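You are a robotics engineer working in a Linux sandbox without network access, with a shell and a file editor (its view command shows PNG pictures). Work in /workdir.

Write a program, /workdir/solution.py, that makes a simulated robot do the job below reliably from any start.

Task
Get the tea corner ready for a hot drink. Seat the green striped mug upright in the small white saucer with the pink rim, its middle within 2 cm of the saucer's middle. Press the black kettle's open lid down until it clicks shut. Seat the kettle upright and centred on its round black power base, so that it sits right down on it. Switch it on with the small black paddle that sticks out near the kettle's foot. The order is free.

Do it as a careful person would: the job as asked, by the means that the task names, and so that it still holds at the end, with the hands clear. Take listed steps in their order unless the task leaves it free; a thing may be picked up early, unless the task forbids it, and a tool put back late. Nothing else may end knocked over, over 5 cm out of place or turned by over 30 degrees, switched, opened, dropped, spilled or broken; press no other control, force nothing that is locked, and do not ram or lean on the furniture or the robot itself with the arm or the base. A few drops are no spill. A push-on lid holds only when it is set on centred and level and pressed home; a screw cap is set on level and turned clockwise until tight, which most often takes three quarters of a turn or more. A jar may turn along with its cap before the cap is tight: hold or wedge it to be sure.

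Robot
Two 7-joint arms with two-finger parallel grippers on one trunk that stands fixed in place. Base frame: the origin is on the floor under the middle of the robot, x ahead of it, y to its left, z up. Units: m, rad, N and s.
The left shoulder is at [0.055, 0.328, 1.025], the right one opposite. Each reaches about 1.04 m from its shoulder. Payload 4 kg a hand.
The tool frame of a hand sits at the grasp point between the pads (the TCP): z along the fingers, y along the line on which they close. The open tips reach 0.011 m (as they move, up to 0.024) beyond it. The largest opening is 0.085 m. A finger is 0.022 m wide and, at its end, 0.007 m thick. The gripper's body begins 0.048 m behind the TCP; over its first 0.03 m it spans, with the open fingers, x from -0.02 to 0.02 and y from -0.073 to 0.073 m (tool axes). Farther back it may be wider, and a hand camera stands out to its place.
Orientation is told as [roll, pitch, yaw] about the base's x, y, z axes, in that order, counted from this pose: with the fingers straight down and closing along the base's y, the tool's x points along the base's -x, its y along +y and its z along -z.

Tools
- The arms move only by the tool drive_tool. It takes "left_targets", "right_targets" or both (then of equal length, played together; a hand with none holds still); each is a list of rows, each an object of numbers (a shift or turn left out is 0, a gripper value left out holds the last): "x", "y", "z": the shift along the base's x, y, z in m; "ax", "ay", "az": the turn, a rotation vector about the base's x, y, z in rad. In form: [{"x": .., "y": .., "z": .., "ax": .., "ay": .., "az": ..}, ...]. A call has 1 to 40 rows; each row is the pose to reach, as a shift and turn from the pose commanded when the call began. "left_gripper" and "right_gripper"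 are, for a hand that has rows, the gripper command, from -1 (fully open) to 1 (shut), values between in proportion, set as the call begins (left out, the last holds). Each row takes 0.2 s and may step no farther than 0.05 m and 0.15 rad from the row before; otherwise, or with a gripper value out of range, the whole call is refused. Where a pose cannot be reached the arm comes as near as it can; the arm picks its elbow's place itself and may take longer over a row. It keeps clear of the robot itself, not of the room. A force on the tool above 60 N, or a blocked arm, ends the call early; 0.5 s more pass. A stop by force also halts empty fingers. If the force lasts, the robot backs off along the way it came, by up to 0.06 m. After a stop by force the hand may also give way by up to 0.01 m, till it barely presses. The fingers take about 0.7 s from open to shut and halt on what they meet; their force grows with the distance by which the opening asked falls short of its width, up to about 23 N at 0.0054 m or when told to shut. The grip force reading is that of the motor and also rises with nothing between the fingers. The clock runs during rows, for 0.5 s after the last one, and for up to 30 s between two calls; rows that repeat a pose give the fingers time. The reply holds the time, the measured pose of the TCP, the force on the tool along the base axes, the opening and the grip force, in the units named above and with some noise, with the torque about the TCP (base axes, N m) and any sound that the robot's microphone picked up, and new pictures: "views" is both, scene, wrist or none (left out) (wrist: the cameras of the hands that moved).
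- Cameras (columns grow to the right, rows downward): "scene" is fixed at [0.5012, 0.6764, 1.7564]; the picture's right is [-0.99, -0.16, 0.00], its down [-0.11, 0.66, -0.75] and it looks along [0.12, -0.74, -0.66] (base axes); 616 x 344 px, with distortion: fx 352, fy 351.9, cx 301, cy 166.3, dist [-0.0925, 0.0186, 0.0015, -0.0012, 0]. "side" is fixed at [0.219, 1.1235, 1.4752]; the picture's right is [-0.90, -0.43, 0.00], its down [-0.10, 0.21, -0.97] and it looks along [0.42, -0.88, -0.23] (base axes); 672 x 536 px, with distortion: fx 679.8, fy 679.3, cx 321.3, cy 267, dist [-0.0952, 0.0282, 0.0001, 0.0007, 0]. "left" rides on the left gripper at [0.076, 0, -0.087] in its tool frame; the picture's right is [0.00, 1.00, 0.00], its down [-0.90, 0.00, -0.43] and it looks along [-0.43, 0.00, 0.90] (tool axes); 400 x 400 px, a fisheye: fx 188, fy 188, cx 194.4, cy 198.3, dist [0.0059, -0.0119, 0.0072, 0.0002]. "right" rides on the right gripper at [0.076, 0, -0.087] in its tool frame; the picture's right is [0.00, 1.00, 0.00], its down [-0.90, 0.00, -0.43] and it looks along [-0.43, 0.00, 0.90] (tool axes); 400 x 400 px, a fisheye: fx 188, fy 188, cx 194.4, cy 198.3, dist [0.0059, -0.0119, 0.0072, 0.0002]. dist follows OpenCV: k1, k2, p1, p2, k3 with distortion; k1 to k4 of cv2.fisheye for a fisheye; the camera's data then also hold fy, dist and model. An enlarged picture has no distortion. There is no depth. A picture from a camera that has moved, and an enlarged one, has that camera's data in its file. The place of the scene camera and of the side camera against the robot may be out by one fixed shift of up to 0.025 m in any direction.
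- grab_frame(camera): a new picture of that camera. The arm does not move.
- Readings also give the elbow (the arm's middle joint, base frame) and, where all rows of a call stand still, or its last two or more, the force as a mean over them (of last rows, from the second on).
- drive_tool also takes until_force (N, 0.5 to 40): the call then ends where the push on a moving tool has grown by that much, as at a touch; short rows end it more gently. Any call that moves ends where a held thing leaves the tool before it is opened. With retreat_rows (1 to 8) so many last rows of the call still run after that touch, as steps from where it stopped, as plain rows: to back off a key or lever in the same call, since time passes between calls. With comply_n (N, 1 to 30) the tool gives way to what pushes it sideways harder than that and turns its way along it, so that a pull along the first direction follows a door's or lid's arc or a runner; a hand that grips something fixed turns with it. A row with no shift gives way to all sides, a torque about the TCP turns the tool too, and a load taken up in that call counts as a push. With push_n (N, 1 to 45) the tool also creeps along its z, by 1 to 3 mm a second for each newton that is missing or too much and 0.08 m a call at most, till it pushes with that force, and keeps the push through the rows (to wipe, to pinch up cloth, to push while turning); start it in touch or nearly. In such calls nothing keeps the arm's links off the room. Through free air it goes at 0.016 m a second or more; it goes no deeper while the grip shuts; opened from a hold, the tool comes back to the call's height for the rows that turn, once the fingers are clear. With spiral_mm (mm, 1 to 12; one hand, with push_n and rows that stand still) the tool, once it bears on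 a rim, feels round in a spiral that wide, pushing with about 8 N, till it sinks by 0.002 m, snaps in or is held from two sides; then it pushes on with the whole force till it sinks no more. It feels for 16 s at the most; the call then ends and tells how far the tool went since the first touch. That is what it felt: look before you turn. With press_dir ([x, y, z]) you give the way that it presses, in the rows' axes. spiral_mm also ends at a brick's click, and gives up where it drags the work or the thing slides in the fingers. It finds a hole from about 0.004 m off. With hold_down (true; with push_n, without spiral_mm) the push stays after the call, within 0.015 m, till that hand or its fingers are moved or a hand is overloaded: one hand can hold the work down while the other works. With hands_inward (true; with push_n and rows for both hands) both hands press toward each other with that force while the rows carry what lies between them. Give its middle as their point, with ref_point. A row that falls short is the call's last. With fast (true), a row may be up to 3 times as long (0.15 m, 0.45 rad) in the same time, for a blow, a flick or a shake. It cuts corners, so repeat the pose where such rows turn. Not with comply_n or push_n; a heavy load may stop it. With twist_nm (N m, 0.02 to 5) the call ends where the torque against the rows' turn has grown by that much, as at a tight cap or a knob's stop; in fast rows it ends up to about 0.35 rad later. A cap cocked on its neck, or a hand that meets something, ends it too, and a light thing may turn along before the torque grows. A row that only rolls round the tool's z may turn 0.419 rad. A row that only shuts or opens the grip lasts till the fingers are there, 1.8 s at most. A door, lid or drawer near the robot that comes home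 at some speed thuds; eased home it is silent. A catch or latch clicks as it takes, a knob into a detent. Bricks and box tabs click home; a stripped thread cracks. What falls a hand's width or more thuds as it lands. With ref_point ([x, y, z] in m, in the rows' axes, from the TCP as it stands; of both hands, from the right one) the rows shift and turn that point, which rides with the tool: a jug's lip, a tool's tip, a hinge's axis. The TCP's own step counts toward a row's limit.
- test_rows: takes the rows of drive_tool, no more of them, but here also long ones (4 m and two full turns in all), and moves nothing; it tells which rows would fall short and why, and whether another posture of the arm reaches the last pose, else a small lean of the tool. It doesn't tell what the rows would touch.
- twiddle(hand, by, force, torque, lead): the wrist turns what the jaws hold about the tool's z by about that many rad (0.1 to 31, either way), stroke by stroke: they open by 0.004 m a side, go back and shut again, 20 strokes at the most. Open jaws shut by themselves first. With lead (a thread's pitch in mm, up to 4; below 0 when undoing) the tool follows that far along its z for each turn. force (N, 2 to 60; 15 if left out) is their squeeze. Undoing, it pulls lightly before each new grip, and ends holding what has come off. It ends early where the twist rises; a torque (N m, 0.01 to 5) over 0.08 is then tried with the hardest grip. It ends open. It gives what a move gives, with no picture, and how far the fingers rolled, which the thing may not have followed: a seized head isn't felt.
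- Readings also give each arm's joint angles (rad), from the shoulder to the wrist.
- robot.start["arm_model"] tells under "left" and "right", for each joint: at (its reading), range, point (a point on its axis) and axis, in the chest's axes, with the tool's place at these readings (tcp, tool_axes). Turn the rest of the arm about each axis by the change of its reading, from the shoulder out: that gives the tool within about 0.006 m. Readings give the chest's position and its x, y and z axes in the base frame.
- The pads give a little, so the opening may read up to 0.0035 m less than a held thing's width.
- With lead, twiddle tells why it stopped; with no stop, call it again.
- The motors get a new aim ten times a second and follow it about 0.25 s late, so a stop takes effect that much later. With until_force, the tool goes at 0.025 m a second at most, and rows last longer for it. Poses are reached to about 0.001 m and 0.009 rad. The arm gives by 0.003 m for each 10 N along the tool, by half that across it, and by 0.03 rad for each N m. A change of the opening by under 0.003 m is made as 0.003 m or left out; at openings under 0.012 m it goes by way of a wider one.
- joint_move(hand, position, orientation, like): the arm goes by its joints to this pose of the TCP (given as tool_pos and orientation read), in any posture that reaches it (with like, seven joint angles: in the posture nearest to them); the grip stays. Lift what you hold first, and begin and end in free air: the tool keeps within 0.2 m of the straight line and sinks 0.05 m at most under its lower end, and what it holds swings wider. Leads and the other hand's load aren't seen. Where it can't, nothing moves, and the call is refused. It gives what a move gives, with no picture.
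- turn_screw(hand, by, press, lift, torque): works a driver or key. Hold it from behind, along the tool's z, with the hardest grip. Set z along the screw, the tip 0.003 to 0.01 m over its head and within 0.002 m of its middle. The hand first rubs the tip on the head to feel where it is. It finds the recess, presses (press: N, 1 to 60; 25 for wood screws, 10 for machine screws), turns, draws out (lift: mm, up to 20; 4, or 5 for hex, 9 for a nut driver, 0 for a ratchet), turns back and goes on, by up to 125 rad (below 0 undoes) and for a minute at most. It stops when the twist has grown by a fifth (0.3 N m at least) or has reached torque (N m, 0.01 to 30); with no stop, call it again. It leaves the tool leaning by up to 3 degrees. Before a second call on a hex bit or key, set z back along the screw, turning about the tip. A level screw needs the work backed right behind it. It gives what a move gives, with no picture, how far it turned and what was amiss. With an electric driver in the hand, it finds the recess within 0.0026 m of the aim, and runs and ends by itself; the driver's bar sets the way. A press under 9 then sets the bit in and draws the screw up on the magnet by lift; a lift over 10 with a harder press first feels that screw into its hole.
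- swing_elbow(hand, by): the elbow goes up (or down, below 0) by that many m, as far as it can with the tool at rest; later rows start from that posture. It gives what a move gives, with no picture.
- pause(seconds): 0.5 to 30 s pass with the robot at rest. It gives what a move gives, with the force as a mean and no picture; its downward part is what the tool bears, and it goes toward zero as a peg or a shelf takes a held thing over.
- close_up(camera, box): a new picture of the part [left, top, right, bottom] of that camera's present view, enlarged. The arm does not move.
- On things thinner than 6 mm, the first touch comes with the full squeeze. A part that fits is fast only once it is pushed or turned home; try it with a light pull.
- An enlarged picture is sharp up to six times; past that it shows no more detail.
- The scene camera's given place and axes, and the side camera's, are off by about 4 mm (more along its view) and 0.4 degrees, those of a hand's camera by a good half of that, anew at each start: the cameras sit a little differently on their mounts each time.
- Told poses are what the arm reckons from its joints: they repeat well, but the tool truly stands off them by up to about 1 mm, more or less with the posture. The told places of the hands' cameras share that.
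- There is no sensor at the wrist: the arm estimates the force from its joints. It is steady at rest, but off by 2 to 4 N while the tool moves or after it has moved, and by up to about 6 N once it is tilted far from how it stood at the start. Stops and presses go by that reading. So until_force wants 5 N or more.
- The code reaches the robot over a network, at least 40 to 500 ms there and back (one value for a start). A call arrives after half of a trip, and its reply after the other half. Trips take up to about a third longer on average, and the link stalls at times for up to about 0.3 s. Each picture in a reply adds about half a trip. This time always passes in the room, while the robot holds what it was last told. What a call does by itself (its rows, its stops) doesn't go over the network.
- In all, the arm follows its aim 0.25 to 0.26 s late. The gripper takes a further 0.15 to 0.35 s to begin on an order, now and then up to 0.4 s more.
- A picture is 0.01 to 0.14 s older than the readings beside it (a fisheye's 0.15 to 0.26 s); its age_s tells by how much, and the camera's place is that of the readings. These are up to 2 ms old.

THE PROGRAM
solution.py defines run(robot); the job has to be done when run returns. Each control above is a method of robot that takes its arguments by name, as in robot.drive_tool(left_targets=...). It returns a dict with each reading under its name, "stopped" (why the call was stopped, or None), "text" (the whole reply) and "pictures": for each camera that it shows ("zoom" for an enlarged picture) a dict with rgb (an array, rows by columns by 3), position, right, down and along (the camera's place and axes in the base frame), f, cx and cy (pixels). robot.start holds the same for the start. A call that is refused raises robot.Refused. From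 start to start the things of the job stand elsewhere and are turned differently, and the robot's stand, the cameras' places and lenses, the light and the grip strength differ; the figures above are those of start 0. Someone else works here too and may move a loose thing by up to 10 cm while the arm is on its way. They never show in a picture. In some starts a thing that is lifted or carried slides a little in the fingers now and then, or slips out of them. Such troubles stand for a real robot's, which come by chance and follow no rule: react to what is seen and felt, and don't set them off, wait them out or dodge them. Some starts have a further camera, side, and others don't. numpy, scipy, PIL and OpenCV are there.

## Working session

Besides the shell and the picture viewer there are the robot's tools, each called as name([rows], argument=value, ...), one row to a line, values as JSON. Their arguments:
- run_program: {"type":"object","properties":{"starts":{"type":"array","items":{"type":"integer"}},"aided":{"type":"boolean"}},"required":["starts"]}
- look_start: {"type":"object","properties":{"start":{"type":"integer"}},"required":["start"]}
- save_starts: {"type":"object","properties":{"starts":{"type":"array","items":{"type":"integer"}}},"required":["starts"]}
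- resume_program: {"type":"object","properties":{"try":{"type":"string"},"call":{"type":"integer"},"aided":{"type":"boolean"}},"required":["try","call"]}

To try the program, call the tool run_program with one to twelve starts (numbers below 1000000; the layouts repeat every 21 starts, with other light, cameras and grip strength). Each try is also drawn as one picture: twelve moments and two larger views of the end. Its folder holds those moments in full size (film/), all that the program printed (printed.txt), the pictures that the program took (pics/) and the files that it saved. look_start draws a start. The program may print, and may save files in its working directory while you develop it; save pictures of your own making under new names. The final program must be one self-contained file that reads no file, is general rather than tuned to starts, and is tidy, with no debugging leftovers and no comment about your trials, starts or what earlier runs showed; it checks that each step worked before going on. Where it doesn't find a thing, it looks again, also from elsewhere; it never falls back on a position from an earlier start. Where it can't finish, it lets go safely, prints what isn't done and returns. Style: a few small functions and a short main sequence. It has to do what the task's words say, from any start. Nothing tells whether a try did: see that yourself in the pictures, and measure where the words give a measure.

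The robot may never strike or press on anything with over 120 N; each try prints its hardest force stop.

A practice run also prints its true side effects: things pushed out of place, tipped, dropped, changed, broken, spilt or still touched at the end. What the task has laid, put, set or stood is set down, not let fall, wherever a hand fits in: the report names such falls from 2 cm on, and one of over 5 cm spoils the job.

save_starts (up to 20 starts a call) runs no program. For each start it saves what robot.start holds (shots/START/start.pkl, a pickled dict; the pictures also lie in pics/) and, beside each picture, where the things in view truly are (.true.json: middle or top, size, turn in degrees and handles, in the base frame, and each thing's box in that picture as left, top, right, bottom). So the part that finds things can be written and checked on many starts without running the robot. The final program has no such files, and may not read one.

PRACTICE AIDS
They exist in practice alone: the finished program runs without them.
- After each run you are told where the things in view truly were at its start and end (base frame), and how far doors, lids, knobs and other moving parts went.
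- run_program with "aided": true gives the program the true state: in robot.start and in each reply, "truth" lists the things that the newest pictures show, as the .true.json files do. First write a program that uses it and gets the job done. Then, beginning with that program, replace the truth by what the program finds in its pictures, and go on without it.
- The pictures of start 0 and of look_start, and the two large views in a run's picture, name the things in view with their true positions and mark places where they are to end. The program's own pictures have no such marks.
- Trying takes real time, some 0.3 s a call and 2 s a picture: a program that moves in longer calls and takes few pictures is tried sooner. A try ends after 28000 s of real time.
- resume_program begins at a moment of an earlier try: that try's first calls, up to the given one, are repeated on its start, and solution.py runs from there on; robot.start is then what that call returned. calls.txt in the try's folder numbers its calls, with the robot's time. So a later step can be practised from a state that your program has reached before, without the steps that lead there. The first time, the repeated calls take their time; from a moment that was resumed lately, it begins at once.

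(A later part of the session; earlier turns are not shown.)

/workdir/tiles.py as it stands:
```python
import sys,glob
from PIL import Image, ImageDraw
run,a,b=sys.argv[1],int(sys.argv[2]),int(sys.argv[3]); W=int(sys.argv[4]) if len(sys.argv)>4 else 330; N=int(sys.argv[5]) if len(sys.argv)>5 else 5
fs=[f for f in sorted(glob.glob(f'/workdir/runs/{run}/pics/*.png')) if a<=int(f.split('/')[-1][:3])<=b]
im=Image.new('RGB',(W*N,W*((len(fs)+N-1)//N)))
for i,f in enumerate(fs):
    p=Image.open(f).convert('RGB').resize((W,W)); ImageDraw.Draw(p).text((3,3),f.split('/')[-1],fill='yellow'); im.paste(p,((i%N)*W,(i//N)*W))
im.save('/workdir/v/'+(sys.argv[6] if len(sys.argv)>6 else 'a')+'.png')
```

run_program(starts=[124,125,126,127,128,129,130,131,132,133,134,135])

```text
start 124: the program ran to its end; ended at 317 s after 153 calls; force stops 0; side effects: none; picture: runs/027_start124/film.png
truly, at the start (base frame, m): green mug middle [0.538, 0.323, 0.993], turned 180.0 degrees; rose saucer middle [0.746, 0.05, 0.955], turned -166.0 degrees; kettle lid middle [0.544, -0.08, 1.209], turned to 81.9 degrees (shut 0.0, open 82.0); kettle middle [0.566, -0.08, 1.047], turned 180.0 degrees; kettle base top [0.735, -0.416, 0.962], turned 39.0 degrees; kettle switch middle [0.542, 0.013, 0.967], turned to -0.0 degrees (shut 0.0, open 14.0); kettle base middle [0.735, -0.416, 0.956], turned 109.0 degrees
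truly, at the end (base frame, m): green mug middle [0.73, 0.061, 1.0], turned 145.0 degrees; rose saucer middle [0.746, 0.05, 0.955], turned -166.0 degrees; kettle lid middle [0.733, -0.416, 1.17], turned to -0.0 degrees (shut 0.0, open 82.0); kettle middle [0.709, -0.407, 1.063], turned 161.0 degrees; kettle base top [0.735, -0.416, 0.962], turned 39.0 degrees; kettle switch middle [0.716, -0.312, 0.974], turned to 14.0 degrees (shut 0.0, open 14.0); kettle base middle [0.735, -0.416, 0.956], turned 109.0 degrees
truly, parts that move: kettle lid turns from 0 (shut) to 82 (open) degrees: 81.9 at the start, -0 to 81.9 on the way, -0 at the end; kettle switch turns from 0 (shut) to 14 (open) degrees: -0 at the start, -0 to 14 on the way, 14 at the end; pull-out table slides from 0 (shut) to 340 (open) mm: 0 at the start, 0 to 0 on the way, 0 at the end; odds drawer slides from 0 (shut) to 350 (open) mm: 0 at the start, 0 to 0 on the way, 0 at the end; egg cup drawer slides from 0 (shut) to 350 (open) mm: 0 at the start, 0 to 0 on the way, 0 at the end; tea box lid turns from 0 (shut) to 92 (open) degrees: -0 at the start, -0 to -0 on the way, -0 at the end; left microwave door turns from 0 (shut) to 100 (open) degrees: 0 at the start, 0 to 0 on the way, 0 at the end; bread bin lid turns from 0 (shut) to 78 (open) degrees: -0 at the start, -0 to -0 on the way, -0 at the end
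The tea corner is ready.

start 125: the program ran to its end; ended at 296 s after 154 calls; force stops 0; side effects: none; picture: runs/027_start125/film.png
truly, at the start (base frame, m): green mug middle [0.823, 0.279, 0.993], turned 180.0 degrees; rose saucer middle [0.769, 0.052, 0.955], turned 139.0 degrees; kettle lid middle [0.568, -0.155, 1.209], turned to 81.9 degrees (shut 0.0, open 82.0); kettle middle [0.568, -0.177, 1.047], turned 88.0 degrees; kettle base top [0.746, -0.42, 0.962], turned -150.0 degrees; kettle switch middle [0.662, -0.156, 0.967], turned to -0.0 degrees (shut 0.0, open 14.0); kettle base middle [0.746, -0.42, 0.956], turned -80.0 degrees
truly, at the end (base frame, m): green mug middle [0.761, 0.069, 1.0], turned 116.0 degrees; rose saucer middle [0.769, 0.052, 0.955], turned 139.0 degrees; kettle lid middle [0.741, -0.422, 1.17], turned to -0.0 degrees (shut 0.0, open 82.0); kettle middle [0.717, -0.412, 1.063], turned 159.0 degrees; kettle base top [0.746, -0.42, 0.962], turned -150.0 degrees; kettle switch middle [0.728, -0.318, 0.974], turned to 14.0 degrees (shut 0.0, open 14.0)
truly, parts that move: kettle lid turns from 0 (shut) to 82 (open) degrees: 81.9 at the start, -0 to 81.9 on the way, -0 at the end; kettle switch turns from 0 (shut) to 14 (open) degrees: -0 at the start, -0 to 14 on the way, 14 at the end; pull-out table slides from 0 (shut) to 340 (open) mm: 0 at the start, 0 to 0 on the way, 0 at the end; odds drawer slides from 0 (shut) to 350 (open) mm: 0 at the start, 0 to 0 on the way, 0 at the end; egg cup drawer slides from 0 (shut) to 350 (open) mm: 0 at the start, 0 to 0 on the way, 0 at the end; tea box lid turns from 0 (shut) to 92 (open) degrees: -0 at the start, -0 to -0 on the way, -0 at the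 end; left microwave door turns from 0 (shut) to 100 (open) degrees: 0 at the start, 0 to 0 on the way, 0 at the end; bread bin lid turns from 0 (shut) to 78 (open) degrees: -0 at the start, -0 to -0 on the way, -0 at the end
The tea corner is ready.

start 126: the program ran to its end; ended at 289 s after 169 calls; force stops 0; side effects: none; picture: runs/027_start126/film.png
truly, at the start (base frame, m): green mug middle [0.757, 0.305, 0.993], turned 180.0 degrees; rose saucer middle [0.761, 0.11, 0.955], turned 78.0 degrees; kettle lid middle [0.634, -0.06, 1.209], turned to 81.9 degrees (shut 0.0, open 82.0); kettle middle [0.657, -0.063, 1.047], turned 170.0 degrees; kettle base top [0.682, -0.449, 0.962], turned 103.0 degrees; kettle switch middle [0.648, 0.033, 0.967], turned to -0.0 degrees (shut 0.0, open 14.0); kettle base middle [0.682, -0.449, 0.956], turned 173.0 degrees
truly, at the end (base frame, m): green mug middle [0.749, 0.124, 1.0], turned 130.0 degrees; rose saucer middle [0.761, 0.11, 0.955], turned 78.0 degrees; kettle lid middle [0.681, -0.446, 1.17], turned to -0.0 degrees (shut 0.0, open 82.0); kettle middle [0.657, -0.438, 1.063], turned 162.0 degrees; kettle base top [0.682, -0.449, 0.962], turned 103.0 degrees; kettle switch middle [0.662, -0.343, 0.974], turned to 14.0 degrees (shut 0.0, open 14.0); kettle base middle [0.682, -0.449, 0.956], turned 173.0 degrees
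truly, parts that move: kettle lid turns from 0 (shut) to 82 (open) degrees: 81.9 at the start, -0 to 81.9 on the way, -0 at the end; kettle switch turns from 0 (shut) to 14 (open) degrees: -0 at the start, -0 to 14 on the way, 14 at the end; pull-out table slides from 0 (shut) to 340 (open) mm: 0 at the start, 0 to 0 on the way, 0 at the end; strip lamp switch turns from 0 (shut) to 18 (open) degrees: 0 at the start, 0 to 0 on the way, 0 at the end; egg cup drawer slides from 0 (shut) to 350 (open) mm: 0 at the start, 0 to 0 on the way, 0 at the end; odds drawer slides from 0 (shut) to 350 (open) mm: 0 at the start, 0 to 0 on the way, 0 at the end; tea box lid turns from 0 (shut) to 92 (open) degrees: -0 at the start, -0 to -0 on the way, -0 at the end; left microwave door turns from 0 (shut) to 100 (open) degrees: 0 at the start, 0 to 0 on the way, 0 at the end
The tea corner is ready.

start 127: the program ran to its end; ended at 229 s after 152 calls; force stops 0; side effects: none; picture: runs/027_start127/film.png
truly, at the start (base frame, m): green mug middle [0.612, 0.385, 0.993], turned 180.0 degrees; rose saucer middle [0.716, 0.235, 0.955], turned -20.0 degrees; kettle lid middle [0.578, 0.036, 1.209], turned to 81.9 degrees (shut 0.0, open 82.0); kettle middle [0.6, 0.035, 1.047], turned 176.0 degrees; kettle base top [0.76, -0.209, 0.962], turned 127.0 degrees; kettle switch middle [0.582, 0.13, 0.967], turned to -0.0 degrees (shut 0.0, open 14.0); kettle base middle [0.76, -0.209, 0.956], turned -163.0 degrees
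truly, at the end (base frame, m): green mug middle [0.7, 0.246, 1.0], turned 145.0 degrees; rose saucer middle [0.715, 0.235, 0.955], turned -20.0 degrees; kettle lid middle [0.757, -0.206, 1.17], turned to -0.0 degrees (shut 0.0, open 82.0); kettle middle [0.733, -0.197, 1.063], turned 161.0 degrees; kettle base top [0.76, -0.209, 0.962], turned 127.0 degrees; kettle switch middle [0.74, -0.103, 0.974], turned to 14.0 degrees (shut 0.0, open 14.0)
truly, parts that move: kettle lid turns from 0 (shut) to 82 (open) degrees: 81.9 at the start, -0 to 81.9 on the way, -0 at the end; kettle switch turns from 0 (shut) to 14 (open) degrees: -0 at the start, -0 to 14 on the way, 14 at the end; pull-out table slides from 0 (shut) to 340 (open) mm: 0 at the start, 0 to 0 on the way, 0 at the end; strip lamp switch turns from 0 (shut) to 18 (open) degrees: 0 at the start, 0 to 0 on the way, 0 at the end; odds drawer slides from 0 (shut) to 350 (open) mm: 0 at the start, 0 to 0 on the way, 0 at the end; tea box lid turns from 0 (shut) to 92 (open) degrees: -0 at the start, -0 to -0 on the way, -0 at the end; egg cup drawer slides from 0 (shut) to 350 (open) mm: 0 at the start, 0 to 0 on the way, 0 at the end; bread bin lid turns from 0 (shut) to 78 (open) degrees: -0 at the start, -0 to -0 on the way, -0 at the end
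The tea corner is ready.

start 128: the program ran to its end; ended at 348 s after 235 calls; force stops 0; side effects: kettle base was pushed out of place; picture: runs/027_start128/film.png
truly, at the start (base frame, m): green mug middle [0.641, 0.311, 0.993], turned 180.0 degrees; rose saucer middle [0.853, 0.232, 0.955], turned -128.0 degrees; kettle lid middle [0.747, -0.023, 1.209], turned to 81.9 degrees (shut 0.0, open 82.0); kettle middle [0.769, -0.021, 1.047], turned -175.0 degrees; kettle base top [0.814, -0.31, 0.962], turned -11.0 degrees; kettle switch middle [0.736, 0.07, 0.967], turned to -0.0 degrees (shut 0.0, open 14.0)
truly, at the end (base frame, m): green mug middle [0.838, 0.243, 1.0], turned 144.0 degrees; rose saucer middle [0.853, 0.233, 0.955], turned -129.0 degrees; kettle lid middle [0.836, -0.371, 1.17], turned to -0.0 degrees (shut 0.0, open 82.0); kettle middle [0.819, -0.39, 1.063], turned -131.0 degrees; kettle base top [0.836, -0.369, 0.962], turned -14.0 degrees; kettle switch middle [0.734, -0.347, 0.974], turned to 14.0 degrees (shut 0.0, open 14.0)
truly, parts that move: kettle lid turns from 0 (shut) to 82 (open) degrees: 81.9 at the start, -0 to 81.9 on the way, -0 at the end; kettle switch turns from 0 (shut) to 14 (open) degrees: -0 at the start, -0 to 14 on the way, 14 at the end; pull-out table slides from 0 (shut) to 340 (open) mm: 0 at the start, 0 to 0 on the way, 0 at the end; tea box lid turns from 0 (shut) to 92 (open) degrees: -0 at the start, -0 to -0 on the way, -0 at the end; egg cup drawer slides from 0 (shut) to 350 (open) mm: 0 at the start, 0 to 0 on the way, 0 at the end; odds drawer slides from 0 (shut) to 350 (open) mm: 0 at the start, 0 to 0 on the way, 0 at the end; left microwave door turns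 from 0 (shut) to 100 (open) degrees: 0 at the start, 0 to 0 on the way, 0 at the end; bread bin lid turns from 0 (shut) to 78 (open) degrees: -0 at the start, -0 to -0 on the way, -0 at the end
Seat the kettle on its base: the right hand was held up (out of reach).
The tea corner is ready.

start 129: the program ran to its end; ended at 237 s after 155 calls; force stops 0; side effects: none; picture: runs/027_start129/film.png
truly, at the start (base frame, m): green mug middle [0.705, 0.32, 0.993], turned 180.0 degrees; rose saucer middle [0.802, 0.146, 0.955], turned -96.0 degrees; kettle lid middle [0.629, -0.081, 1.209], turned to 81.9 degrees (shut 0.0, open 82.0); kettle middle [0.651, -0.08, 1.047], turned -180.0 degrees; kettle base top [0.724, -0.266, 0.962], turned 120.0 degrees; kettle switch middle [0.627, 0.013, 0.967], turned to -0.0 degrees (shut 0.0, open 14.0); kettle base middle [0.724, -0.266, 0.956], turned -170.0 degrees
truly, at the end (base frame, m): green mug middle [0.786, 0.157, 1.0], turned 145.0 degrees; rose saucer middle [0.802, 0.146, 0.955], turned -96.0 degrees; kettle lid middle [0.72, -0.268, 1.17], turned to -0.0 degrees (shut 0.0, open 82.0); kettle middle [0.697, -0.258, 1.063], turned 159.0 degrees; kettle base top [0.724, -0.266, 0.962], turned 120.0 degrees; kettle switch middle [0.707, -0.164, 0.974], turned to 14.0 degrees (shut 0.0, open 14.0)
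truly, parts that move: kettle lid turns from 0 (shut) to 82 (open) degrees: 81.9 at the start, -0 to 81.9 on the way, -0 at the end; kettle switch turns from 0 (shut) to 14 (open) degrees: -0 at the start, -0 to 14 on the way, 14 at the end; pull-out table slides from 0 (shut) to 340 (open) mm: 0 at the start, 0 to 0 on the way, 0 at the end; egg cup drawer slides from 0 (shut) to 350 (open) mm: 0 at the start, 0 to 0 on the way, 0 at the end; odds drawer slides from 0 (shut) to 350 (open) mm: 0 at the start, 0 to 0 on the way, 0 at the end; bread bin lid turns from 0 (shut) to 78 (open) degrees: -0 at the start, -0 to -0 on the way, -0 at the end; strip lamp switch turns from 0 (shut) to 18 (open) degrees: 0 at the start, 0 to 0 on the way, 0 at the end
The tea corner is ready.

start 130: the program ran to its end; ended at 539 s after 348 calls; force stops 0; side effects: none; picture: runs/027_start130/film.png
truly, at the start (base frame, m): green mug middle [0.752, 0.363, 0.993], turned 180.0 degrees; rose saucer middle [0.858, 0.086, 0.955], turned -102.0 degrees; kettle lid middle [0.645, -0.109, 1.209], turned to 81.9 degrees (shut 0.0, open 82.0); kettle middle [0.667, -0.103, 1.047], turned -166.0 degrees; kettle base top [0.746, -0.345, 0.962], turned -94.0 degrees; kettle switch middle [0.62, -0.019, 0.967], turned to -0.0 degrees (shut 0.0, open 14.0); kettle base middle [0.746, -0.345, 0.956], turned -24.0 degrees
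truly, at the end (base frame, m): green mug middle [0.851, 0.097, 1.0], turned 146.0 degrees; rose saucer middle [0.861, 0.086, 0.955], turned -103.0 degrees; kettle lid middle [0.746, -0.344, 1.17], turned to -0.0 degrees (shut 0.0, open 82.0); kettle middle [0.722, -0.335, 1.063], turned 161.0 degrees; kettle switch middle [0.729, -0.24, 0.974], turned to 14.0 degrees (shut 0.0, open 14.0)
truly, parts that move: kettle lid turns from 0 (shut) to 82 (open) degrees: 81.9 at the start, -0 to 81.9 on the way, -0 at the end; kettle switch turns from 0 (shut) to 14 (open) degrees: -0 at the start, -0 to 14 on the way, 14 at the end; pull-out table slides from 0 (shut) to 340 (open) mm: 0 at the start, 0 to 0 on the way, 0 at the end; egg cup drawer slides from 0 (shut) to 350 (open) mm: 0 at the start, 0 to 0 on the way, 0 at the end; odds drawer slides from 0 (shut) to 350 (open) mm: 0 at the start, 0 to 0 on the way, 0 at the end; tea box lid turns from 0 (shut) to 92 (open) degrees: -0 at the start, -0 to -0 on the way, -0 at the end; bread bin lid turns from 0 (shut) to 78 (open) degrees: -0 at the start, -0 to -0 on the way, -0 at the end; strip lamp switch turns from 0 (shut) to 18 (open) degrees: 0 at the start, 0 to 0 on the way, 0 at the end
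Seat the mug in the saucer: the mug does not stand in the middle of the saucer.
Seat the mug in the saucer: the mug does not stand in the middle of the saucer.
Seat the mug in the saucer: the mug slid down in the fingers.
Seat the mug in the saucer: the mug does not stand in the middle of the saucer.
Seat the mug in the saucer: the mug does not stand in the middle of the saucer.
Not done: Seat the mug in the saucer.

start 131: the program ran to its end; ended at 270 s after 177 calls; force stops 0; side effects: none; picture: runs/027_start131/film.png
truly, at the start (base frame, m): green mug middle [0.684, 0.24, 0.993], turned 180.0 degrees; rose saucer middle [0.808, -0.042, 0.955], turned 62.0 degrees; kettle lid middle [0.563, -0.038, 1.209], turned to 81.9 degrees (shut 0.0, open 82.0); kettle middle [0.574, -0.018, 1.047], turned -120.0 degrees; kettle base top [0.643, -0.28, 0.962], turned -111.0 degrees; kettle switch middle [0.481, 0.007, 0.967], turned to -0.0 degrees (shut 0.0, open 14.0); kettle base middle [0.643, -0.28, 0.956], turned -41.0 degrees
truly, at the end (base frame, m): green mug middle [0.793, -0.032, 1.0], turned 146.0 degrees; rose saucer middle [0.808, -0.042, 0.955], turned 62.0 degrees; kettle lid middle [0.644, -0.284, 1.17], turned to -0.0 degrees (shut 0.0, open 82.0); kettle middle [0.627, -0.303, 1.063], turned -132.0 degrees; kettle base top [0.643, -0.28, 0.962], turned -112.0 degrees; kettle switch middle [0.542, -0.259, 0.974], turned to 14.0 degrees (shut 0.0, open 14.0); kettle base middle [0.643, -0.28, 0.956], turned -42.0 degrees
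truly, parts that move: kettle lid turns from 0 (shut) to 82 (open) degrees: 81.9 at the start, -0 to 81.9 on the way, -0 at the end; kettle switch turns from 0 (shut) to 14 (open) degrees: -0 at the start, -0 to 14 on the way, 14 at the end; pull-out table slides from 0 (shut) to 340 (open) mm: 0 at the start, 0 to 0 on the way, 0 at the end; egg cup drawer slides from 0 (shut) to 350 (open) mm: 0 at the start, 0 to 0 on the way, 0 at the end; odds drawer slides from 0 (shut) to 350 (open) mm: 0 at the start, 0 to 0 on the way, 0 at the end; tea box lid turns from 0 (shut) to 92 (open) degrees: -0 at the start, -0 to -0 on the way, -0 at the end
The tea corner is ready.

start 132: the program ran to its end; ended at 269 s after 155 calls; force stops 0; side effects: none; picture: runs/027_start132/film.png
truly, at the start (base frame, m): green mug middle [0.626, 0.3, 0.993], turned 180.0 degrees; rose saucer middle [0.625, 0.013, 0.955], turned -176.0 degrees; kettle lid middle [0.579, -0.131, 1.209], turned to 81.9 degrees (shut 0.0, open 82.0); kettle middle [0.601, -0.13, 1.047], turned -180.0 degrees; kettle base top [0.674, -0.331, 0.962], turned 115.0 degrees; kettle switch middle [0.577, -0.037, 0.967], turned to -0.0 degrees (shut 0.0, open 14.0); kettle base middle [0.674, -0.331, 0.956], turned -175.0 degrees
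truly, at the end (base frame, m): green mug middle [0.612, 0.028, 1.0], turned 131.0 degrees; rose saucer middle [0.624, 0.014, 0.955], turned -176.0 degrees; kettle lid middle [0.672, -0.332, 1.17], turned to -0.0 degrees (shut 0.0, open 82.0); kettle middle [0.648, -0.323, 1.063], turned 160.0 degrees; kettle base top [0.674, -0.331, 0.962], turned 115.0 degrees; kettle switch middle [0.656, -0.229, 0.974], turned to 14.0 degrees (shut 0.0, open 14.0); kettle base middle [0.674, -0.331, 0.956], turned -175.0 degrees
truly, parts that move: kettle lid turns from 0 (shut) to 82 (open) degrees: 81.9 at the start, -0 to 81.9 on the way, -0 at the end; kettle switch turns from 0 (shut) to 14 (open) degrees: -0 at the start, -0 to 14 on the way, 14 at the end; pull-out table slides from 0 (shut) to 340 (open) mm: 0 at the start, 0 to 0 on the way, 0 at the end; egg cup drawer slides from 0 (shut) to 350 (open) mm: 0 at the start, 0 to 0 on the way, 0 at the end; odds drawer slides from 0 (shut) to 350 (open) mm: 0 at the start, 0 to 0 on the way, 0 at the end; bread bin lid turns from 0 (shut) to 78 (open) degrees: -0 at the start, -0 to -0 on the way, -0 at the end; cutlery drawer slides from 0 (shut) to 350 (open) mm: 0 at the start, 0 to 0 on the way, 0 at the end
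The tea corner is ready.

start 133: the program ran to its end; ended at 267 s after 159 calls; force stops 0; side effects: none; picture: runs/027_start133/film.png
truly, at the start (base frame, m): green mug middle [0.597, 0.369, 0.993], turned 180.0 degrees; rose saucer middle [0.608, 0.103, 0.955], turned -165.0 degrees; kettle lid middle [0.626, -0.127, 1.209], turned to 81.9 degrees (shut 0.0, open 82.0); kettle middle [0.644, -0.14, 1.047], turned 145.0 degrees; kettle base top [0.69, -0.379, 0.962], turned -66.0 degrees; kettle switch middle [0.677, -0.049, 0.967], turned to -0.0 degrees (shut 0.0, open 14.0); kettle base middle [0.69, -0.379, 0.956], turned 4.0 degrees
truly, at the end (base frame, m): green mug middle [0.595, 0.117, 1.0], turned 133.0 degrees; rose saucer middle [0.608, 0.103, 0.955], turned -165.0 degrees; kettle lid middle [0.687, -0.376, 1.17], turned to -0.0 degrees (shut 0.0, open 82.0); kettle middle [0.663, -0.367, 1.063], turned 160.0 degrees; kettle switch middle [0.672, -0.273, 0.974], turned to 14.0 degrees (shut 0.0, open 14.0); kettle base middle [0.69, -0.379, 0.956], turned 4.0 degrees
truly, parts that move: kettle lid turns from 0 (shut) to 82 (open) degrees: 81.9 at the start, -0 to 81.9 on the way, -0 at the end; kettle switch turns from 0 (shut) to 14 (open) degrees: -0 at the start, -0 to 14 on the way, 14 at the end; pull-out table slides from 0 (shut) to 340 (open) mm: 0 at the start, 0 to 0 on the way, 0 at the end; odds drawer slides from 0 (shut) to 350 (open) mm: 0 at the start, 0 to 0 on the way, 0 at the end; egg cup drawer slides from 0 (shut) to 350 (open) mm: 0 at the start, 0 to 0 on the way, 0 at the end; tea box lid turns from 0 (shut) to 92 (open) degrees: -0 at the start, -0 to -0 on the way, -0 at the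 end; bread bin lid turns from 0 (shut) to 78 (open) degrees: -0 at the start, -0 to -0 on the way, -0 at the end; cutlery drawer slides from 0 (shut) to 350 (open) mm: 0 at the start, 0 to 0 on the way, 0 at the end
The tea corner is ready.

start 134: the program ran to its end; ended at 256 s after 168 calls; force stops 0; side effects: none; picture: runs/027_start134/film.png
truly, at the start (base frame, m): green mug middle [0.797, 0.419, 0.993], turned 180.0 degrees; rose saucer middle [0.816, 0.141, 0.955], turned 72.0 degrees; kettle lid middle [0.565, 0.096, 1.209], turned to 81.9 degrees (shut 0.0, open 82.0); kettle middle [0.587, 0.098, 1.047], turned -176.0 degrees; kettle base top [0.625, -0.247, 0.962], turned 128.0 degrees; kettle switch middle [0.556, 0.189, 0.967], turned to -0.0 degrees (shut 0.0, open 14.0); kettle base middle [0.625, -0.247, 0.956], turned -162.0 degrees
truly, at the end (base frame, m): green mug middle [0.805, 0.156, 1.0], turned 123.0 degrees; rose saucer middle [0.815, 0.141, 0.955], turned 72.0 degrees; kettle lid middle [0.624, -0.247, 1.17], turned to -0.0 degrees (shut 0.0, open 82.0); kettle middle [0.6, -0.238, 1.063], turned 161.0 degrees; kettle base top [0.625, -0.247, 0.962], turned 128.0 degrees; kettle switch middle [0.607, -0.144, 0.974], turned to 14.0 degrees (shut 0.0, open 14.0); kettle base middle [0.625, -0.247, 0.956], turned -162.0 degrees
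truly, parts that move: kettle lid turns from 0 (shut) to 82 (open) degrees: 81.9 at the start, -0 to 81.9 on the way, -0 at the end; kettle switch turns from 0 (shut) to 14 (open) degrees: -0 at the start, -0 to 14 on the way, 14 at the end; pull-out table slides from 0 (shut) to 340 (open) mm: 0 at the start, 0 to 0 on the way, 0 at the end; strip lamp switch turns from 0 (shut) to 18 (open) degrees: 0 at the start, 0 to 0 on the way, 0 at the end; odds drawer slides from 0 (shut) to 350 (open) mm: 0 at the start, 0 to 0 on the way, 0 at the end; egg cup drawer slides from 0 (shut) to 350 (open) mm: 0 at the start, 0 to 0 on the way, 0 at the end; bread bin lid turns from 0 (shut) to 78 (open) degrees: -0 at the start, -0 to -0 on the way, -0 at the end; tea box lid turns from 0 (shut) to 92 (open) degrees: -0 at the start, -0 to -0 on the way, -0 at the end
The tea corner is ready.

start 135: the program ran to its end; ended at 341 s after 228 calls; force stops 0; side effects: none; picture: runs/027_start135/film.png
truly, at the start (base frame, m): green mug middle [0.66, 0.31, 0.993], turned 180.0 degrees; rose saucer middle [0.788, 0.113, 0.955], turned 114.0 degrees; kettle lid middle [0.705, -0.12, 1.209], turned to 81.9 degrees (shut 0.0, open 82.0); kettle middle [0.723, -0.105, 1.047], turned -141.0 degrees; kettle base top [0.775, -0.478, 0.962], turned -4.0 degrees; kettle switch middle [0.645, -0.048, 0.967], turned to -0.0 degrees (shut 0.0, open 14.0)
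truly, at the end (base frame, m): green mug middle [0.783, 0.131, 1.0], turned 105.0 degrees; rose saucer middle [0.788, 0.113, 0.955], turned 114.0 degrees; kettle lid middle [0.774, -0.475, 1.17], turned to -0.0 degrees (shut 0.0, open 82.0); kettle middle [0.757, -0.494, 1.063], turned -130.0 degrees; kettle switch middle [0.671, -0.453, 0.974], turned to 14.0 degrees (shut 0.0, open 14.0)
truly, parts that move: kettle lid turns from 0 (shut) to 82 (open) degrees: 81.9 at the start, -0 to 81.9 on the way, -0 at the end; kettle switch turns from 0 (shut) to 14 (open) degrees: -0 at the start, -0 to 14 on the way, 14 at the end; pull-out table slides from 0 (shut) to 340 (open) mm: 0 at the start, 0 to 0 on the way, 0 at the end; odds drawer slides from 0 (shut) to 350 (open) mm: 0 at the start, 0 to 0 on the way, 0 at the end; egg cup drawer slides from 0 (shut) to 350 (open) mm: 0 at the start, 0 to 0 on the way, 0 at the end; tea box lid turns from 0 (shut) to 92 (open) degrees: -0 at the start, -0 to -0 on the way, -0 at the end; left microwave door turns from 0 (shut) to 100 (open) degrees: 0 at the start, 0 to 0 on the way, 0 at the end; bread bin lid turns from 0 (shut) to 78 (open) degrees: -0 at the start, -0 to -0 on the way, -0 at the end
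Seat the mug in the saucer: the mug slid down in the fingers.
The tea corner is ready.
```

```bash
cd /workdir && sed -n 30,140p runs/027_start128/calls.txt | tr '\n' ';' | cut -c1-3000; ls runs/027_start128/pics/*.png | sed 's/.*\///; s/.png//' | tr '\n' ' ' | cut -c1-1500; python3 tiles.py 027_start128 44 112 300 6
```

```text
30 58.4 s drive_tool;31 64.2 s drive_tool;32 65.2 s drive_tool;33 66.2 s drive_tool;34 67.2 s drive_tool;35 68.2 s drive_tool;36 70.4 s drive_tool;37 72.5 s drive_tool;38 78.7 s joint_move;39 80.0 s drive_tool;40 80.2 s close_up;41 80.4 s close_up;42 81.1 s grab_frame;43 81.3 s grab_frame;44 82.8 s close_up;45 83.0 s close_up;46 83.7 s grab_frame;47 83.9 s grab_frame;48 85.4 s close_up;49 85.6 s close_up;50 85.9 s grab_frame;51 86.1 s grab_frame;52 98.8 s joint_move;53 100.4 s drive_tool;54 100.6 s close_up;55 100.8 s grab_frame;56 103.6 s drive_tool;57 103.7 s close_up;58 103.9 s grab_frame;59 107.7 s drive_tool;60 110.3 s drive_tool;61 113.0 s drive_tool;62 113.1 s close_up;63 113.3 s grab_frame;64 116.7 s drive_tool;65 116.8 s close_up;66 117.0 s grab_frame;67 121.4 s drive_tool;68 125.0 s joint_move;69 126.2 s drive_tool;70 126.4 s close_up;71 126.5 s grab_frame;72 127.2 s close_up;73 127.3 s close_up;74 127.7 s grab_frame;75 127.9 s grab_frame;76 128.5 s close_up;77 128.7 s grab_frame;78 130.7 s drive_tool;79 130.8 s close_up;80 130.9 s grab_frame;81 131.5 s close_up;82 131.7 s close_up;83 132.1 s grab_frame;84 132.3 s grab_frame;85 132.9 s close_up;86 133.1 s close_up;87 135.7 s drive_tool;88 135.8 s close_up;89 136.0 s grab_frame;90 136.7 s close_up;91 136.8 s close_up;92 137.2 s grab_frame;93 137.4 s grab_frame;94 137.9 s close_up;95 138.1 s close_up;96 140.0 s drive_tool;97 141.4 s drive_tool;98 144.3 s drive_tool;99 146.1 s drive_tool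;100 147.3 s drive_tool;101 150.7 s joint_move;102 151.5 s drive_tool;103 153.5 s drive_tool;104 167.0 s joint_move;105 168.7 s drive_tool;106 168.9 s close_up;107 169.1 s close_up;108 170.6 s grab_frame;109 170.8 s grab_frame;110 172.1 s close_up;111 172.4 s close_up;112 173.9 s close_up;113 174.1 s close_up;114 174.5 s grab_frame;115 174.7 s grab_frame;116 175.2 s close_up;117 175.5 s close_up;118 175.9 s grab_frame;119 176.1 s grab_frame;120 184.5 s joint_move;121 186.8 s drive_tool;122 186.9 s close_up;123 187.1 s grab_frame;124 191.6 s drive_tool;125 191.8 s close_up;126 191.9 s grab_frame;127 193.5 s grab_frame;128 193.7 s grab_frame;129 195.2 s close_up;130 195.4 s grab_frame;131 199.9 s drive_tool;132 202.3 s drive_tool;133 204.5 s drive_tool;134 204.6 s close_up;135 204.8 s grab_frame;136 207.7 s drive_tool;137 207.8 s close_up;138 208.0 s grab_frame;139 212.1 s drive_tool;140 216.4 s joint_move;
000_left 000_right 000_scene 000_side 009_left 010_right 011_zoom 013_zoom 014_zoom 015_zoom 016_zoom 017_zoom 021_zoom 022_right 023_left 024_right 025_zoom 026_right 029_zoom 030_right 031_left 032_right 033_zoom 034_right 048_zoom 049_zoom 050_left 051_right 052_zoom 053_zoom 054_left 055_right 057_zoom 058_zoom 059_left 060_right 064_zoom 065_right 067_zoom 068_right 073_zoom 074_right 077_zoom 078_right 083_zoom 084_right 085_zoom 086_zoom 087_left 088_right 089_zoom 090_right 092_zoom 093_right 094_zoom 095_zoom 097_left 098_right 099_zoom 100_zoom 102_zoom 103_right 104_zoom 105_zoom 106_left 107_right 108_zoom 109_zoom 123_zoom 124_zoom 125_left 126_right 127_zoom 128_zoom 129_zoom 130_zoom 131_left 132_right 133_zoom 134_zoom 135_left 137_right 141_zoom 142_right 144_zoom 145_right 146_left 147_right 148_zoom 149_right 154_zoom 155_right 157_zoom 158_right 163_zoom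 164_right 165_zoom 166_zoom 168_zoom 169_right 170_zoom 171_zoom 177_zoom 178_right 179_zoom 180_zoom 181_left 182_right 183_zoom 185_zoom 194_left 195_right 196_zoom 197_zoom 198_left 199_right 200_zoom 201_zoom 205_left 206_zoom 208_left 209_zoom 213_left 216_zoom 217_zoom 218_left 220_left 222_left 224_zoom 225_zoom 230_left 231_zoom 232_zoom 233_zoom 234_left 235_right 236_zoom 237_zoom 245_zoom 246_right 248_zoom 249_right 250_left 251_right 252_zoom 253_right 
```

View /workdir/v/a.png

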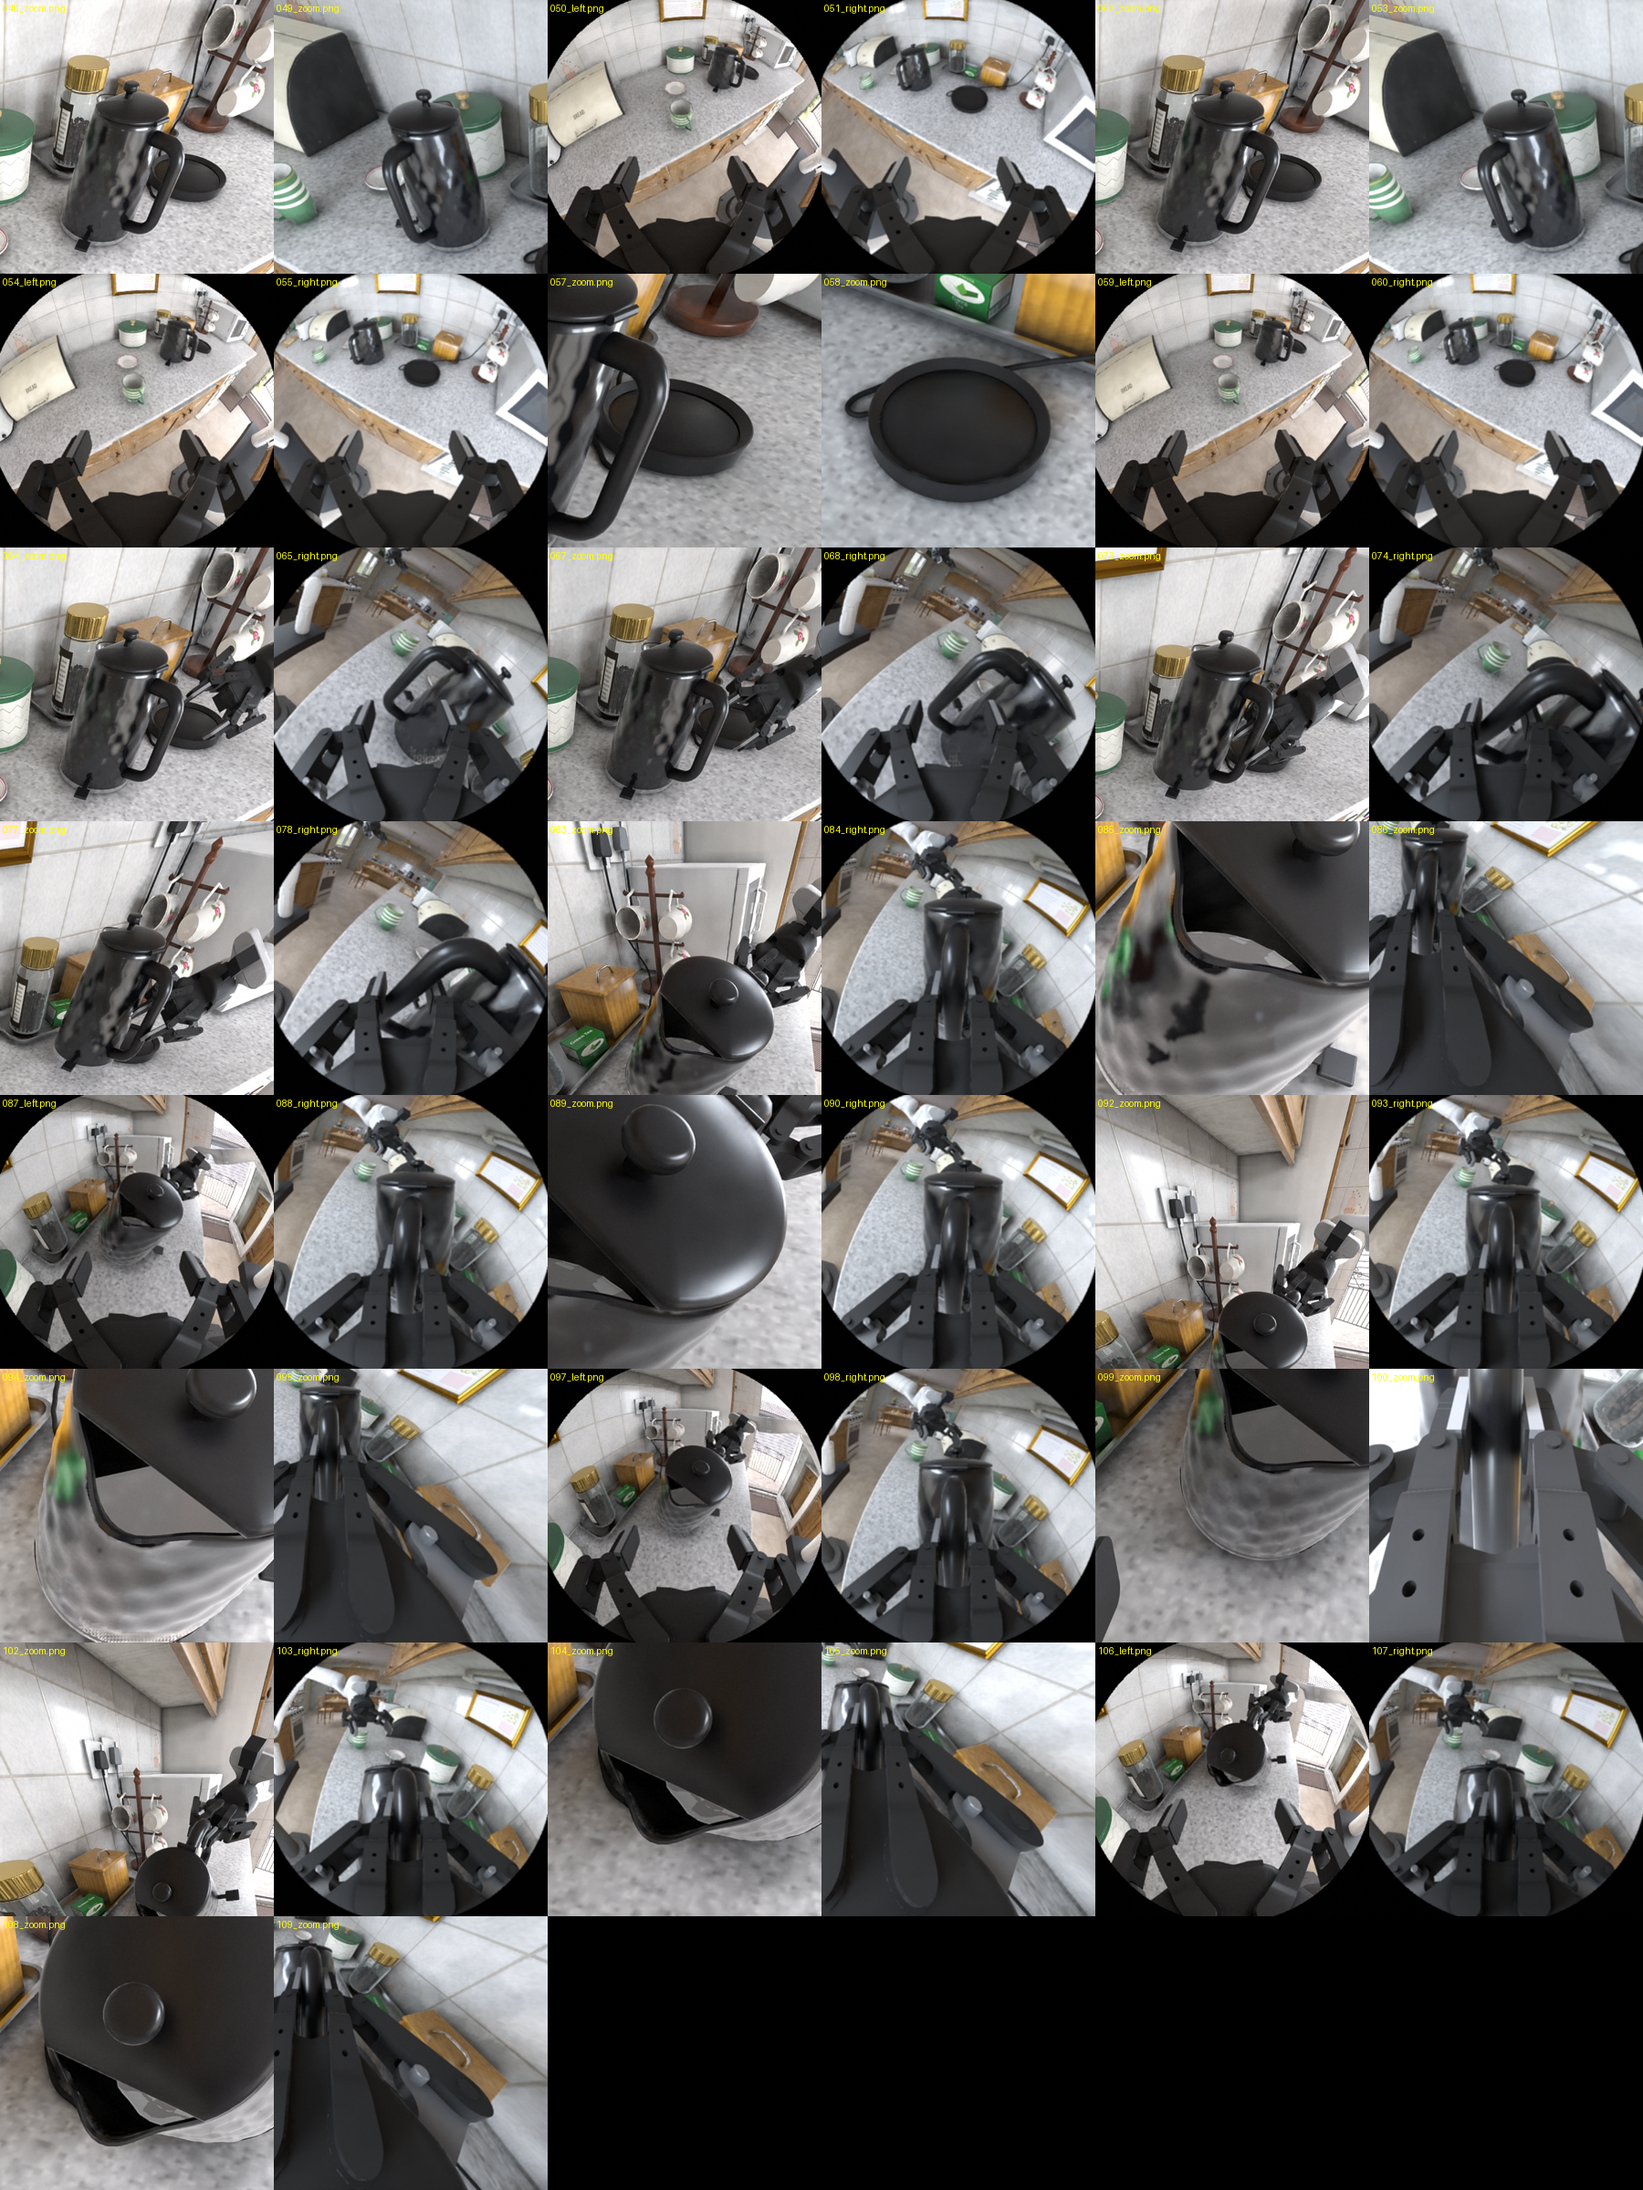

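```bash
cd /workdir && python3 tiles.py 027_start130 100 190 260 7
```

```text
(no output)
```

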